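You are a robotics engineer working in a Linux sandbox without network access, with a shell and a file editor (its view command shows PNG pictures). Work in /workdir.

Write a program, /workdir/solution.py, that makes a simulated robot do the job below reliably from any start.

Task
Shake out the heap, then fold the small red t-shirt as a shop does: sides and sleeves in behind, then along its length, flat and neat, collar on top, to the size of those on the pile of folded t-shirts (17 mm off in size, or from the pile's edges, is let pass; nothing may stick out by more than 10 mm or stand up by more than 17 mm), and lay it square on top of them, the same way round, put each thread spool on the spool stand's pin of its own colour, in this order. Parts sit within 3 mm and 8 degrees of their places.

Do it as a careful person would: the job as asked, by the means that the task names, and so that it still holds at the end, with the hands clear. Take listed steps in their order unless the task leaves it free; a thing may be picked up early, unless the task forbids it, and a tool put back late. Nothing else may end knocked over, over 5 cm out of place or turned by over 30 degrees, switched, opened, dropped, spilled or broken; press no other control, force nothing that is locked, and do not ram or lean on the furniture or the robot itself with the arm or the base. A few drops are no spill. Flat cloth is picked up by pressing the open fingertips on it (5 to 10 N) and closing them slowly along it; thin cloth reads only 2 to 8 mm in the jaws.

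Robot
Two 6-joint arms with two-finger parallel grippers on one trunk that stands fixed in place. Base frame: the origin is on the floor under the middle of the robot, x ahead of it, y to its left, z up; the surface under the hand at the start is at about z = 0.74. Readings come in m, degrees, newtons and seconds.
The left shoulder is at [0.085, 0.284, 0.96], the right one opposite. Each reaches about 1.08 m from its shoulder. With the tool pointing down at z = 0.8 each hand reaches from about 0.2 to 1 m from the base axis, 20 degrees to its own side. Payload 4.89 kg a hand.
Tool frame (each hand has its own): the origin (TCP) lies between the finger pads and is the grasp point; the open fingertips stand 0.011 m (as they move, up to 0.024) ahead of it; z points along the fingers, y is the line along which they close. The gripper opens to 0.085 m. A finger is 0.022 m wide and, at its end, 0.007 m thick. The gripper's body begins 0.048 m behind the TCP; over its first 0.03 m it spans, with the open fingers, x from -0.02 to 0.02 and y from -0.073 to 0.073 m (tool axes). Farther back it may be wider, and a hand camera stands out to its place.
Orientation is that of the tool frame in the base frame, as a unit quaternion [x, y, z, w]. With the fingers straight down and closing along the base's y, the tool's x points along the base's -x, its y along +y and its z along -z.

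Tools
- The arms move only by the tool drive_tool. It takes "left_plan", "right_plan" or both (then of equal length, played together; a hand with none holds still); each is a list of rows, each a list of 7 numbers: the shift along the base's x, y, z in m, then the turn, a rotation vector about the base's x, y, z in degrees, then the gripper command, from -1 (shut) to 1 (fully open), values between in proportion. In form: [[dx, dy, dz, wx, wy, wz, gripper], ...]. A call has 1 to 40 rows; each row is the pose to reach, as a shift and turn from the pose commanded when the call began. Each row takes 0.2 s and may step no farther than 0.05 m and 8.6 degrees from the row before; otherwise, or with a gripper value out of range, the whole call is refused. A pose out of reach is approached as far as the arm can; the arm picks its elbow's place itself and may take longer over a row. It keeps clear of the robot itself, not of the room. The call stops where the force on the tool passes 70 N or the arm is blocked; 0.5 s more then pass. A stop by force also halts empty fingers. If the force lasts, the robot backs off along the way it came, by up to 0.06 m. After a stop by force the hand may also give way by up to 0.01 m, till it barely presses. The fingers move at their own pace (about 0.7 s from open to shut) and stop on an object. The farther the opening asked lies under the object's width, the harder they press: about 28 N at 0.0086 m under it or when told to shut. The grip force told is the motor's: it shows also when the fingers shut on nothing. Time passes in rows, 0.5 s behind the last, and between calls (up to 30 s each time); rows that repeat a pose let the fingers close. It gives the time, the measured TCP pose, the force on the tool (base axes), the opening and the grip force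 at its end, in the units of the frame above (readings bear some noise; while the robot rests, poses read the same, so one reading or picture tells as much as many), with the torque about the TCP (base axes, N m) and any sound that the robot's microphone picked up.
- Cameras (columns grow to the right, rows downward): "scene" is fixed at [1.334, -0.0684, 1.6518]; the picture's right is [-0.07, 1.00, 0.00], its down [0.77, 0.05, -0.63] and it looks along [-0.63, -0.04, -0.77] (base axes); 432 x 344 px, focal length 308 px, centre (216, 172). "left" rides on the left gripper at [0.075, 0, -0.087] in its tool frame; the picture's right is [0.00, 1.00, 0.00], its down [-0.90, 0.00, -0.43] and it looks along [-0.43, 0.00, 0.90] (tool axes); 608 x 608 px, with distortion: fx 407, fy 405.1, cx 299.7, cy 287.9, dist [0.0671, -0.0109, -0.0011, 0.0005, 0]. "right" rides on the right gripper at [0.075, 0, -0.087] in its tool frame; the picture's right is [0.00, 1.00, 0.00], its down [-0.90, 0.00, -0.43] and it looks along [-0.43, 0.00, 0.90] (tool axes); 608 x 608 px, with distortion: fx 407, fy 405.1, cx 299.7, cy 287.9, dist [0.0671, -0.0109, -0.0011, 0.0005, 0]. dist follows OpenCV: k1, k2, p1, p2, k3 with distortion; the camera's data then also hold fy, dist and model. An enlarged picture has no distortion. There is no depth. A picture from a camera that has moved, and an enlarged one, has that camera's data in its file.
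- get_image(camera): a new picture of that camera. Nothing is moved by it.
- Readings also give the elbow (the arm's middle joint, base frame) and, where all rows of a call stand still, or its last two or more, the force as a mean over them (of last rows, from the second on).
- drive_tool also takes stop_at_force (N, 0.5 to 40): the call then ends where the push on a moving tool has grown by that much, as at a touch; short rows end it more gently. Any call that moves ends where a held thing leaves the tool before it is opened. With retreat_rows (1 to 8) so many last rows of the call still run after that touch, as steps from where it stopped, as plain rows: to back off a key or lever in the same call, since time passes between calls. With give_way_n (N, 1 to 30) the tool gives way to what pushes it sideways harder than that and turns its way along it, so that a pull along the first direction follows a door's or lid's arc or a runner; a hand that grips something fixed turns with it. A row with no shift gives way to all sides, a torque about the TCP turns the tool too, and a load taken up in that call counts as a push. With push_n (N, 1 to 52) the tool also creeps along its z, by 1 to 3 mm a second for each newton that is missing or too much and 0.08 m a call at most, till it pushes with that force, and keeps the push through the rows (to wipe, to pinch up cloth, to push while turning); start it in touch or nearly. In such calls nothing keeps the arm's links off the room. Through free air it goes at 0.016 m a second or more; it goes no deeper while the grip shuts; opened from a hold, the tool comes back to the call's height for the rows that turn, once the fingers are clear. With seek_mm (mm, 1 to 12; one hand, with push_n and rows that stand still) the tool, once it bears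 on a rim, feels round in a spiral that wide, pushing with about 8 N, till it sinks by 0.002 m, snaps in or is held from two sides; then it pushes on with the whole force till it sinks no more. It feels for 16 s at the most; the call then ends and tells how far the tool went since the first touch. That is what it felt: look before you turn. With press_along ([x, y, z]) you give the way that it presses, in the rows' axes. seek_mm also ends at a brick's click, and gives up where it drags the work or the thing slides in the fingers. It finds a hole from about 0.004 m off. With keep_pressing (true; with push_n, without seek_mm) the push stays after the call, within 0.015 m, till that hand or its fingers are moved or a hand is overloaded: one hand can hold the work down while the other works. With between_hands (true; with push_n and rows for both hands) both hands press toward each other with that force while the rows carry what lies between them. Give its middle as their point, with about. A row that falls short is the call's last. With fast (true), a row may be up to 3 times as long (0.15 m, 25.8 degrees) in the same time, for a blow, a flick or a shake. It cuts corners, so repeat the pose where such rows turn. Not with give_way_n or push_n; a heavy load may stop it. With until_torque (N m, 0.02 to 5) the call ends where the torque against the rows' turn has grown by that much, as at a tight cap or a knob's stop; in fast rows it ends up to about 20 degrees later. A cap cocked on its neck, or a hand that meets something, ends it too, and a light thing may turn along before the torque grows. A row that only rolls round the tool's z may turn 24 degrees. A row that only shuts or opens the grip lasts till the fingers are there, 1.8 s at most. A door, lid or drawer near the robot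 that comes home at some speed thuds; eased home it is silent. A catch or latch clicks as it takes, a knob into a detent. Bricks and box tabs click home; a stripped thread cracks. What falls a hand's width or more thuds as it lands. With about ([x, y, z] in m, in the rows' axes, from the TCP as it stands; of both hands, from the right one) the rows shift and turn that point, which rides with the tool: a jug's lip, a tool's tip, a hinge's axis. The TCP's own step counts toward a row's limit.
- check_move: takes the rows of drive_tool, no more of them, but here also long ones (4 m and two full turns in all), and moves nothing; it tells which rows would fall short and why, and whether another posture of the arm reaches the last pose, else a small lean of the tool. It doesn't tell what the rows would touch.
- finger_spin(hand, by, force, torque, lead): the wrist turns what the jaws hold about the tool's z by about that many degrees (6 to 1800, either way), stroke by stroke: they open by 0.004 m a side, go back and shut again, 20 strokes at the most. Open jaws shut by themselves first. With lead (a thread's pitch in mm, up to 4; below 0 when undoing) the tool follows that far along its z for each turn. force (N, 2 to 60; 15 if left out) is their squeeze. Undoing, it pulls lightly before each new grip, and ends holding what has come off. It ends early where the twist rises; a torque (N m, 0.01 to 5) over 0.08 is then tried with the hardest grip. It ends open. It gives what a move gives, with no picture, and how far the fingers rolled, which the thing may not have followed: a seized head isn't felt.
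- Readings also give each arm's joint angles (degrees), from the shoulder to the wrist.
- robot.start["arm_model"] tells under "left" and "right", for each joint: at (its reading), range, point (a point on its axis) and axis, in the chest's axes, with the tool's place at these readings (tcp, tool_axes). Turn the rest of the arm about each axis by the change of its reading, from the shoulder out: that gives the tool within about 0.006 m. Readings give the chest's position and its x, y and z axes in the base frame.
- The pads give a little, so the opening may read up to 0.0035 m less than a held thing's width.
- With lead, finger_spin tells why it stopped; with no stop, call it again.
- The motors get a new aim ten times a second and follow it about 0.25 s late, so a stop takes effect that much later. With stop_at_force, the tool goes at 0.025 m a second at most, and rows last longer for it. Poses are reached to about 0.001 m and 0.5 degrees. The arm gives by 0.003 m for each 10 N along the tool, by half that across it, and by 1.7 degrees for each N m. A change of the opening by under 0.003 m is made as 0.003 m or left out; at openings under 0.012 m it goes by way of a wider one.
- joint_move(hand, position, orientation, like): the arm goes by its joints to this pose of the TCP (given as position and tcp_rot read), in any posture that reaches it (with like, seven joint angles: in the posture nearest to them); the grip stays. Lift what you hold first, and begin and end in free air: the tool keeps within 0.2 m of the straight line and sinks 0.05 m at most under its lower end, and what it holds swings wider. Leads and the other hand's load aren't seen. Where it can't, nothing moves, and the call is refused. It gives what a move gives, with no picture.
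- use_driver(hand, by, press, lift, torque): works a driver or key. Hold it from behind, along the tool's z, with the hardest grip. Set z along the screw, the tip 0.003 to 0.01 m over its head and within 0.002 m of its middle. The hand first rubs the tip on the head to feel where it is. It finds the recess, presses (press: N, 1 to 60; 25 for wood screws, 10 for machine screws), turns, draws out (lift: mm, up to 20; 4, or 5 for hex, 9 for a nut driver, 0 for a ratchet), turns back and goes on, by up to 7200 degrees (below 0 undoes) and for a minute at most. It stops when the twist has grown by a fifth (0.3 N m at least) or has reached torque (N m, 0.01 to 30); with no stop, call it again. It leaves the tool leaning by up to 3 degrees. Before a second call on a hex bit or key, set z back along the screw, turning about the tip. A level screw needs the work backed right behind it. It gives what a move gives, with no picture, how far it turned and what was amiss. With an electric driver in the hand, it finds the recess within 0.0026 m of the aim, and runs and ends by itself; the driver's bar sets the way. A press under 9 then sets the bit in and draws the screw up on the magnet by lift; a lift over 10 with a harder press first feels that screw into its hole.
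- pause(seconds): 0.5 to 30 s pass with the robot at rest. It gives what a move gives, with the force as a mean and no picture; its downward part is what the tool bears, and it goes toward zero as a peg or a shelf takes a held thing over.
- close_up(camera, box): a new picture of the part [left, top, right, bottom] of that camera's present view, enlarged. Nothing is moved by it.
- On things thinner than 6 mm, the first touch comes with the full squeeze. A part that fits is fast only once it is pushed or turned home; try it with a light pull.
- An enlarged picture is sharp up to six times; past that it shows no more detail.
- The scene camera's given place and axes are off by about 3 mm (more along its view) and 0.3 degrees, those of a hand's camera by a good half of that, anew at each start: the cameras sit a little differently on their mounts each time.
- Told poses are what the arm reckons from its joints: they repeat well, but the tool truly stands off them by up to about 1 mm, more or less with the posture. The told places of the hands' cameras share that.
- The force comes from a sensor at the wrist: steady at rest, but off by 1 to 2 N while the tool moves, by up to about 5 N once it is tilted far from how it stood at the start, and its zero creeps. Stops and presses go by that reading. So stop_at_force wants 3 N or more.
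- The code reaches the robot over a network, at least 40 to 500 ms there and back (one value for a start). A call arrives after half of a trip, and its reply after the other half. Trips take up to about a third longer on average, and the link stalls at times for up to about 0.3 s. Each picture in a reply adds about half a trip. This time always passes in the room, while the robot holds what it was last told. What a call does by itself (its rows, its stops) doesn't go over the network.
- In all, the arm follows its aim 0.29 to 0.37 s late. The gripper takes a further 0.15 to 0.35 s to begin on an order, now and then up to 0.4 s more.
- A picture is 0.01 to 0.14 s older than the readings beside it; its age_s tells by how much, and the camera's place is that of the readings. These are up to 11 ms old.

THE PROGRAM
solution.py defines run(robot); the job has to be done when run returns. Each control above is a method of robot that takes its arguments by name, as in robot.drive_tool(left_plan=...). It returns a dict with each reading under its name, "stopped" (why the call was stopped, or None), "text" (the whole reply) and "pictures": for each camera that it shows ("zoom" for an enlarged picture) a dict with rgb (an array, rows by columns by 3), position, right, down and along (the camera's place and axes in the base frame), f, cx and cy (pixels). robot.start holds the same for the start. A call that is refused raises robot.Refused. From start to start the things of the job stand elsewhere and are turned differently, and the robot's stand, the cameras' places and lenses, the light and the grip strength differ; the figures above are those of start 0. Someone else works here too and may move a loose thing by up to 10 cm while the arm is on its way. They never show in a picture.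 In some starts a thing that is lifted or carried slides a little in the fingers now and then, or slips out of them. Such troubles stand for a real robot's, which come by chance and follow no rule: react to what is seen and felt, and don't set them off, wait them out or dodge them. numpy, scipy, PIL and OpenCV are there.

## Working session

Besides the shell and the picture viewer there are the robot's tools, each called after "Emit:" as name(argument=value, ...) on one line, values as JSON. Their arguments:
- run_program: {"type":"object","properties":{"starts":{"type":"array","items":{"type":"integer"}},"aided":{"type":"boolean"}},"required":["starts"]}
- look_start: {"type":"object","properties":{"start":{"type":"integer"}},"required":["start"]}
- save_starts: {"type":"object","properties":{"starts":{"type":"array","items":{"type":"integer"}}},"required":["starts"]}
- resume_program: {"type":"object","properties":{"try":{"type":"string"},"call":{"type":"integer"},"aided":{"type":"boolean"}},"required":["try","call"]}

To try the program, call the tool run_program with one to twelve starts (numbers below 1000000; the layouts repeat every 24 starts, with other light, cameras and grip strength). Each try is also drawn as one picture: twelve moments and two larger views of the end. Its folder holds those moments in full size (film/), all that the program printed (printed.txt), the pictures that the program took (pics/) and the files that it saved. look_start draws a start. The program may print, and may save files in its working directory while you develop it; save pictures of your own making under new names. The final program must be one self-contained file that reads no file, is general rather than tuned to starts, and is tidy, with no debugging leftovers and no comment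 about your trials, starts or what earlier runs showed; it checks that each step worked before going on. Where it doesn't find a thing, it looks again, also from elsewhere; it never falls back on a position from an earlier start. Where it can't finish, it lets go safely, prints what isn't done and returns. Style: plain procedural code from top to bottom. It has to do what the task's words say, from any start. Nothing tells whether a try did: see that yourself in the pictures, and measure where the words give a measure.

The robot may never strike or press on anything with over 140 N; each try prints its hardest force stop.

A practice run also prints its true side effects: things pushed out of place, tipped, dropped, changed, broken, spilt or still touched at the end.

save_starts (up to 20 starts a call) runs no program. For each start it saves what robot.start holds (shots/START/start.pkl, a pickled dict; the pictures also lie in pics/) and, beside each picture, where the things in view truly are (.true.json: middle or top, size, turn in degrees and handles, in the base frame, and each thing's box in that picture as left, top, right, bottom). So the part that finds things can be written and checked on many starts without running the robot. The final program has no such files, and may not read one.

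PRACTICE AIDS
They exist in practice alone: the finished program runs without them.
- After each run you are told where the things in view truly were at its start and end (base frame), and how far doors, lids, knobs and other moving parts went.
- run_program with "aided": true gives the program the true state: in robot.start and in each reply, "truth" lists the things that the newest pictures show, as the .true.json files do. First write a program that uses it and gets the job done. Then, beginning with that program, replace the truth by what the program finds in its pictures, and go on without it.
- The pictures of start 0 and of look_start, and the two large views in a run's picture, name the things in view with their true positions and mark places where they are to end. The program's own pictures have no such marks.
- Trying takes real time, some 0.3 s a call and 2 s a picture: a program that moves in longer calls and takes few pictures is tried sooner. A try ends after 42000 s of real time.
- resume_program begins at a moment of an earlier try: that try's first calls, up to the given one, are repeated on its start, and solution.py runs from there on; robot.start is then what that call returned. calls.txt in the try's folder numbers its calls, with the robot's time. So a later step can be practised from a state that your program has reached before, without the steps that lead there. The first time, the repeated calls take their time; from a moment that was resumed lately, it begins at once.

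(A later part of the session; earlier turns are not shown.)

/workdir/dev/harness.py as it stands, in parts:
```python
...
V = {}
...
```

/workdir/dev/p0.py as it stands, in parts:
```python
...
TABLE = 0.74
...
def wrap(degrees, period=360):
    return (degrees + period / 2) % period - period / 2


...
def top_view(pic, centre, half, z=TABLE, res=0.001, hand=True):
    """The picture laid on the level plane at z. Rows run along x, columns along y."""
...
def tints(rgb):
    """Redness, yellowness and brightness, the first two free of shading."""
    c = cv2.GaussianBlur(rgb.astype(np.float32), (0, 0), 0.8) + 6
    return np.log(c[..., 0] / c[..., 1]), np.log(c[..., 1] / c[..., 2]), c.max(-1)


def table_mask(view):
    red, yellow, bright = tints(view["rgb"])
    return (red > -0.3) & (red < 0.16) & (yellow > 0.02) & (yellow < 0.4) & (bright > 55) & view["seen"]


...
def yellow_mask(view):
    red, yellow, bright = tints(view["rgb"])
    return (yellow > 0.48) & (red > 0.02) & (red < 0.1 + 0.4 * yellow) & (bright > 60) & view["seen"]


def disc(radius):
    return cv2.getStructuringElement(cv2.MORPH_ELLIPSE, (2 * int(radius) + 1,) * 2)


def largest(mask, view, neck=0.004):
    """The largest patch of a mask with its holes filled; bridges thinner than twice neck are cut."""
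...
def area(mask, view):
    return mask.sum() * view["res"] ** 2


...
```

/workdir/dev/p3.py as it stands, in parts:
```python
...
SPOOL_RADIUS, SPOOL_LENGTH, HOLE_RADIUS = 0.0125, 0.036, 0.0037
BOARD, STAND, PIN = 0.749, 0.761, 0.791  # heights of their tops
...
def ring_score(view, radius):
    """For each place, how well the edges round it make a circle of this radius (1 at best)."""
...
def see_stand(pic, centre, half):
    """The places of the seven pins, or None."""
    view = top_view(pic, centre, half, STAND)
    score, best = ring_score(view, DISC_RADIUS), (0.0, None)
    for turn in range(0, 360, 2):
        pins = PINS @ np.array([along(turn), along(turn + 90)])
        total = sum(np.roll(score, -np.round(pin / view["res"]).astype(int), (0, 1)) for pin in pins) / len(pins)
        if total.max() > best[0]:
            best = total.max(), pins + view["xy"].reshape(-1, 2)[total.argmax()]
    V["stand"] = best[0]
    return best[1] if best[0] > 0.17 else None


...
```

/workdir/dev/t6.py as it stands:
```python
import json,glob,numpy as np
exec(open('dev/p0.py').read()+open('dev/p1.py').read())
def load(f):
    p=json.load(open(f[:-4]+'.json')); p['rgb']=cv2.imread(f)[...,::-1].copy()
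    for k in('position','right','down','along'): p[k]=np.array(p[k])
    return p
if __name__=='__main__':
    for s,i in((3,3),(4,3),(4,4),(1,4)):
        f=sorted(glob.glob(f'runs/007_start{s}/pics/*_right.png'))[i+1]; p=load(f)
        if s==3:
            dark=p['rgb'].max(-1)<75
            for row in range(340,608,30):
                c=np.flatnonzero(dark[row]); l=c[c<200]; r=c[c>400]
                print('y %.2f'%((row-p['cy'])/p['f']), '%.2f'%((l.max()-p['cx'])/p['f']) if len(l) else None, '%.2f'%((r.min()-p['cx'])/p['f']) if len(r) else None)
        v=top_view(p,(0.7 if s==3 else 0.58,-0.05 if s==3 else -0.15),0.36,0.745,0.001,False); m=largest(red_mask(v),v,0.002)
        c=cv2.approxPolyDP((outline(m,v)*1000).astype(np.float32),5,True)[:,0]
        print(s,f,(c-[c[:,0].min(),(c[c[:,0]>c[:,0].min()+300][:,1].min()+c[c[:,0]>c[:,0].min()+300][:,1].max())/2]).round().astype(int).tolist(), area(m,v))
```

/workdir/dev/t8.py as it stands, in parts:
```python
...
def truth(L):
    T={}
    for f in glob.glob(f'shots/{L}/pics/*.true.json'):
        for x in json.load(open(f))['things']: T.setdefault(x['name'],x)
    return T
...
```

```bash
cd /workdir; python3 - <<'E'
s=open('dev/p3.py').read()
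i=s.index('    V["stand"] = best[0]')
s=s[:i]+'''    return best[1] if best[0] > 0.3 else None


def see_upright(pic, centre, half, foot=BOARD):
    """The places of the standing spools, known by their round ends with a hole in the middle."""
    view = top_view(pic, centre, half, foot + SPOOL_LENGTH)
    score = ring_score(view, SPOOL_RADIUS) + ring_score(view, HOLE_RADIUS)
    return list(view["xy"][(score > 1.33) & (score == cv2.dilate(score, disc(10)))])


def see_lying(pic, centre, half):
    """Middle and axis of each spool that lies on its side: a patch of its size that isn't table or board."""
    view = top_view(pic, centre, half, TABLE + SPOOL_RADIUS)
    red, yellow, bright = tints(view["rgb"])
    ground = table_mask(view)
    if not ground.any():
        return []
    red, yellow = red - np.median(red[ground]), yellow - np.median(yellow[ground])
    other = (np.hypot(red - np.clip(red, 0, 0.15), yellow) > 0.19) | (bright < 0.36 * np.median(bright[ground]))
    other = cv2.morphologyEx((other & view["seen"]).astype(np.uint8), cv2.MORPH_CLOSE, disc(1))
    count, labels = cv2.connectedComponents(cv2.morphologyEx(other, cv2.MORPH_OPEN, disc(6)))
    border = cv2.dilate(np.pad(~view["seen"][1:-1, 1:-1], 1, constant_values=True).astype(np.uint8), disc(3)) > 0
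    found = []
    for patch in (labels == k for k in range(1, count)):
        if 0.0005 < area(patch, view) < 0.0015 and not (patch & border).any():
            middle, size, turn = cv2.minAreaRect(view["xy"][patch].astype(np.float32))
            V.setdefault("ly", []).append((np.round(middle, 3), np.round(size, 3)))
            if max(size) < 0.055 and min(size) > 0.018:
                found.append((view["xy"][patch].mean(0), turn + 90 * (size[1] > size[0])))
    V["m"] = (view, labels)
    return found
'''
open('dev/p3.py','w').write(s)
E
cat > dev/t10.py <<'E'
exec(open('dev/t8.py').read().split("def edges")[0]); V={}
exec(open('dev/p3.py').read())
import time
ims=[]
for d in sorted(glob.glob('runs/010_*')):
    s=int(re.findall(r'\d+',d)[-1]); T=truth(s%24); b=np.array(T['grey sewing board']['centre'][:2])
    sp=np.array([x['centre']+[x['yaw']] for n,x in T.items() if 'thread' in n])
    for f in sorted(glob.glob(d+'/pics/*_left.png'))[-6:-4]:
        p=load(f); V['ly']=[]
        out=[]
        for c,t in see_lying(p,b-[0.05,0],0.22):
            k=np.linalg.norm(sp[:,:2]-c,axis=1); q=sp[k.argmin()]
            if q[2]<0.756: out.append('%s %d'%(np.round((c-q[:2])*1000),wrap(t-q[3]-90,180)))
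        print(s,(sp[:,2]<0.756).sum(),out)
        v,l=V['m']; im=v['rgb'].copy(); im[cv2.morphologyEx((l>0).astype(np.uint8),cv2.MORPH_GRADIENT,disc(1))>0]=(0,0,255); ims.append(im[...,::-1])
cv2.imwrite('view/m.png',cv2.resize(np.vstack([np.hstack(ims[i:i+4]) for i in range(0,16,4)]),None,fx=0.8,fy=0.8,interpolation=cv2.INTER_AREA))
E
python3 dev/t10.py; cat dev/t7.py
```

```text
11 1 ['[ 2. -3.] -2']
11 1 ['[4. 2.] -2']
15 1 []
15 1 []
16 2 ['[-0. -1.] 0']
16 2 ['[2. 1.] 0']
17 0 []
17 0 []
19 1 ['[ 1. -6.] 3']
19 1 ['[3. 5.] 3']
22 1 ['[ 3. -4.] 6']
22 1 ['[ 6. -6.] 0']
27 0 []
27 0 []
6 2 ['[-1. -3.] 0']
6 2 ['[-1.  5.] -1']
exec(open('dev/t6.py').read().split("if __name__")[0])
import re
P=json.load(open('dev/piles.json'))
ims=[]
for d in sorted(glob.glob('runs/010_*'))+sorted(glob.glob('shots/*')):
    s=re.findall(r'\d+',d)[-1]; px,py,pa=P[str(int(s)%24)]
    for f in sorted(glob.glob(d+'/pics/*_right.png'))[:8]:
        p=load(f); v=top_view(p,(px,py),0.16,0.775,0.001)
        R=np.array([[px,py]])+np.array([[a*.1145,b*.0945] for a,b in((1,1),(1,-1),(-1,-1),(-1,1))])@np.array([along(pa),along(pa+90)])
        q=((R-v['origin'])/0.001).astype(int)
        if not all(v['seen'][a,b] for a,b in q): continue
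        im=v['rgb'].copy(); cv2.polylines(im,[q[:,::-1].copy()],True,(0,0,255)); cv2.putText(im,f.replace('runs/','').replace('pics/','')[-24:]+str(np.round(p['position'][:2]-[px,py],2)),(2,12),0,0.36,(255,255,255)); ims.append(im); break
print(len(ims))
ims=ims[:10]
while len(ims)%5: ims.append(ims[0]*0)
cv2.imwrite('view/m.png',np.vstack([np.hstack(ims[i:i+5]) for i in range(0,len(ims),5)])[...,::-1])
```

View /workdir/view/m.png

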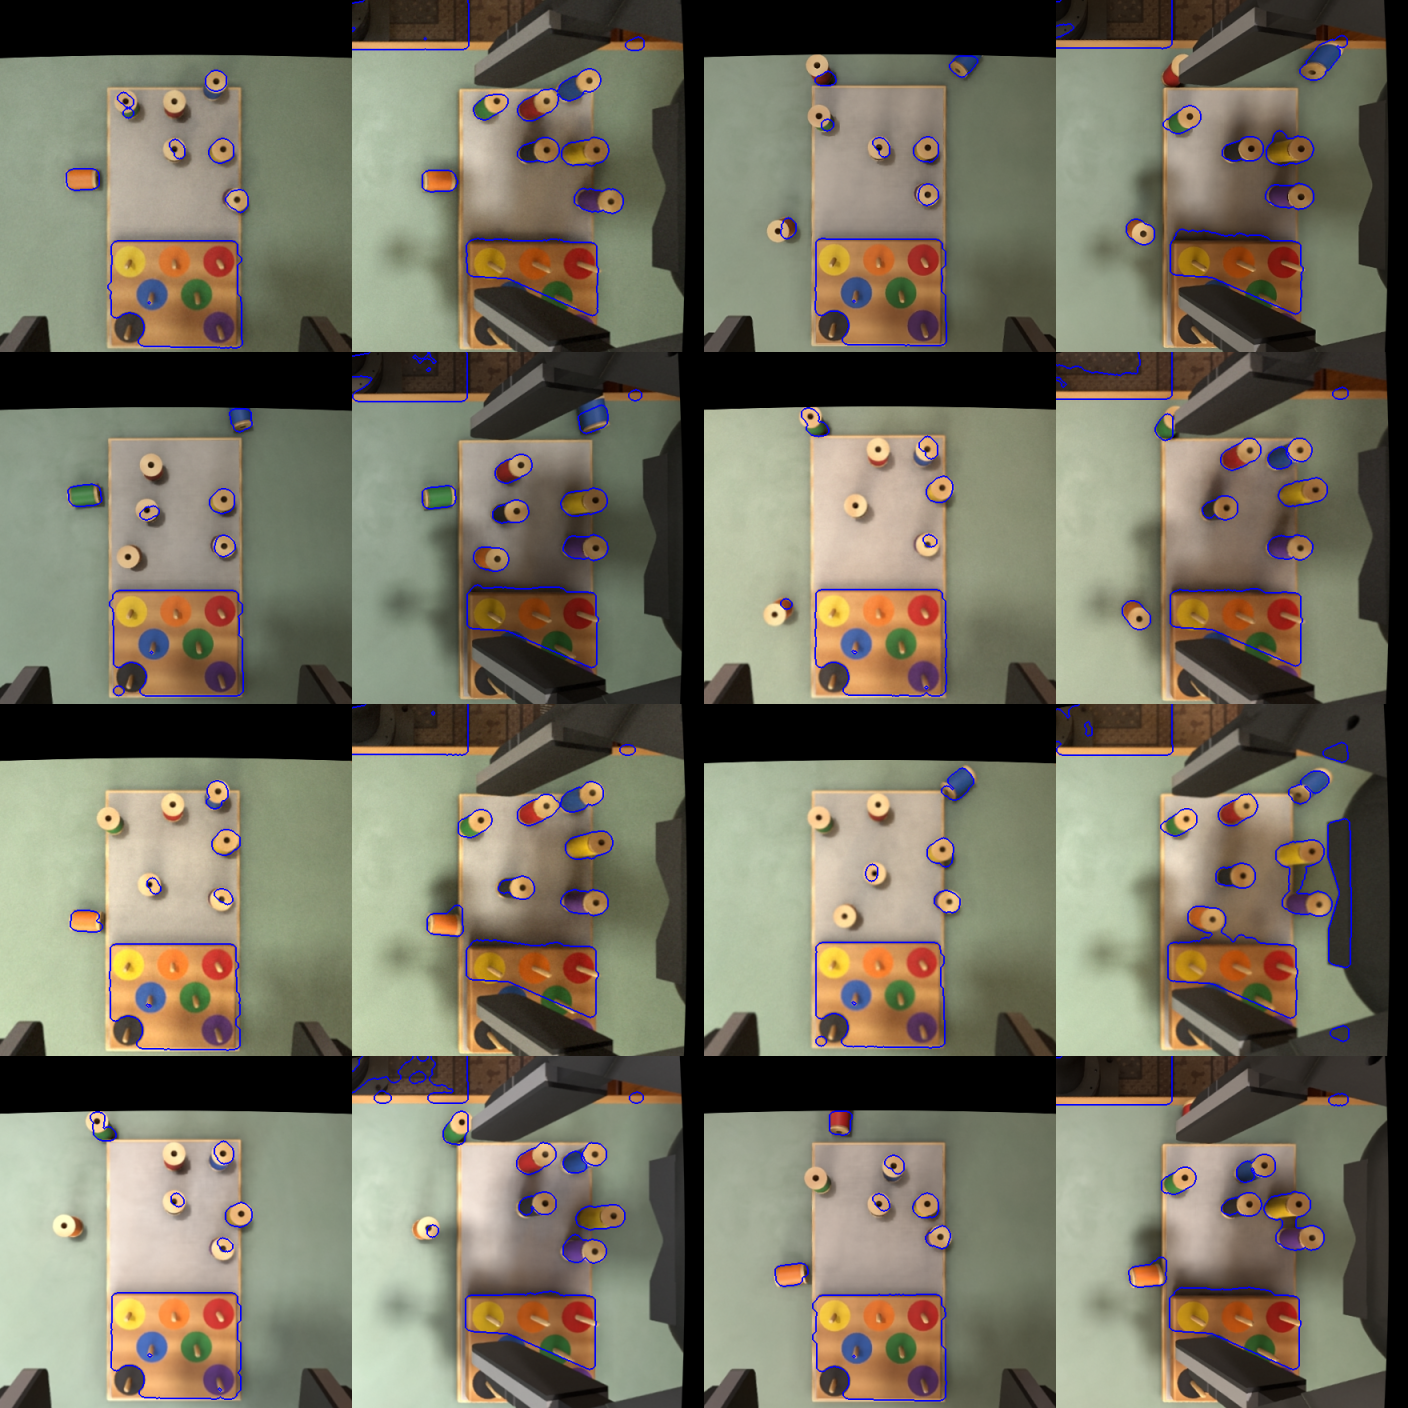

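```bash
cd /workdir; cat > dev/t11.py <<'E'
exec(open('dev/t8.py').read().split("def edges")[0]); V={}
exec(open('dev/p3.py').read())
ims=[]
for d in sorted(glob.glob('runs/010_*')):
    s=int(re.findall(r'\d+',d)[-1]); T=truth(s%24)
    sp=np.array([x['centre']+[x['yaw']] for n,x in T.items() if 'thread' in n])
    for f in sorted(glob.glob(d+'/pics/*_left.png'))[-6:-4]:
        p=load(f)
        for q in sp[sp[:,2]<0.756]:
            v=top_view(p,q[:2],0.03,0.7525,0.00025)
            if v['seen'].mean()>0.9: ims.append(v['rgb'][...,::-1])
ims=(ims+[ims[0]*0]*12)[:12]
cv2.imwrite('view/m.png',np.vstack([np.hstack(ims[i:i+6]) for i in range(0,12,6)]))
E
python3 dev/t11.py
```

```text
(no output)
```

View /workdir/view/m.png

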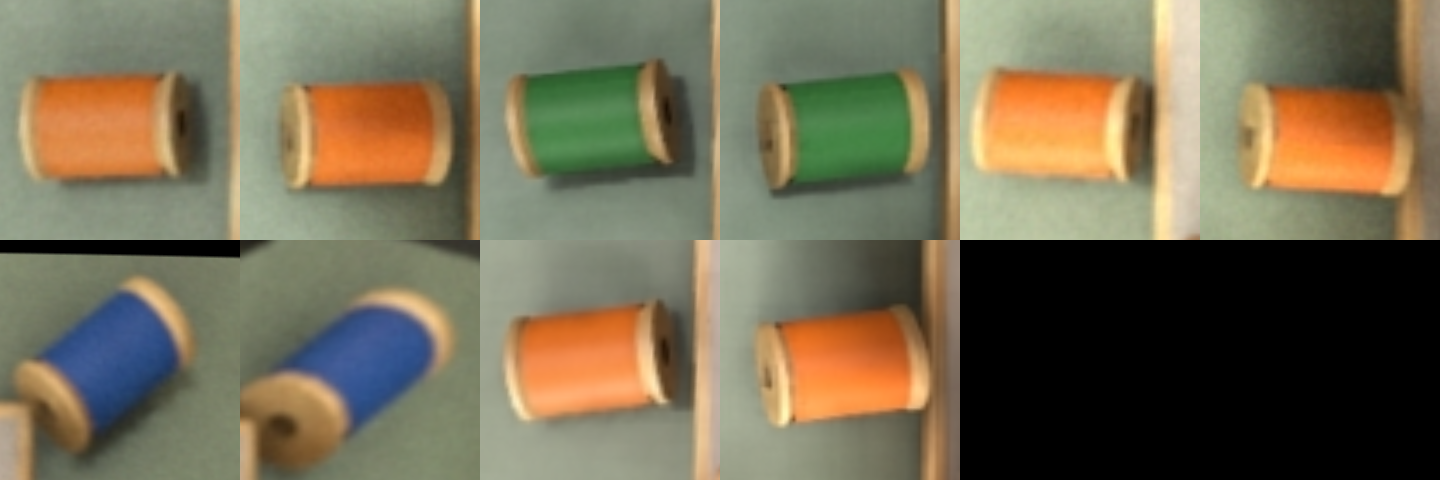

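```bash
cd /workdir; cat > dev/t12.py <<'E'
exec(open('dev/t8.py').read().split("def edges")[0]); V={}
P=json.load(open('dev/piles.json'))
a,b=[],[]
for d in sorted(glob.glob('runs/010_*'))[:4]:
    s=int(re.findall(r'\d+',d)[-1]); px,py,pa=P[str(s%24)]
    fs=sorted(glob.glob(d+'/pics/*_right.png'))
    a.append(cv2.resize(cv2.imread(fs[1]),(400,400),interpolation=cv2.INTER_AREA))
    v=top_view(load(fs[2]),(px,py),0.16,0.775,0.0008); im=v['rgb'].copy(); m=largest(yellow_mask(v),v,0.003)
    im[cv2.morphologyEx(m.astype(np.uint8),cv2.MORPH_GRADIENT,np.ones((2,2),np.uint8))>0]=(0,0,255); b.append(im[:400,:400,::-1])
cv2.imwrite('view/m.png',np.vstack([np.hstack(a),np.hstack(b)]))
E
python3 dev/t12.py
```

```text
(no output)
```

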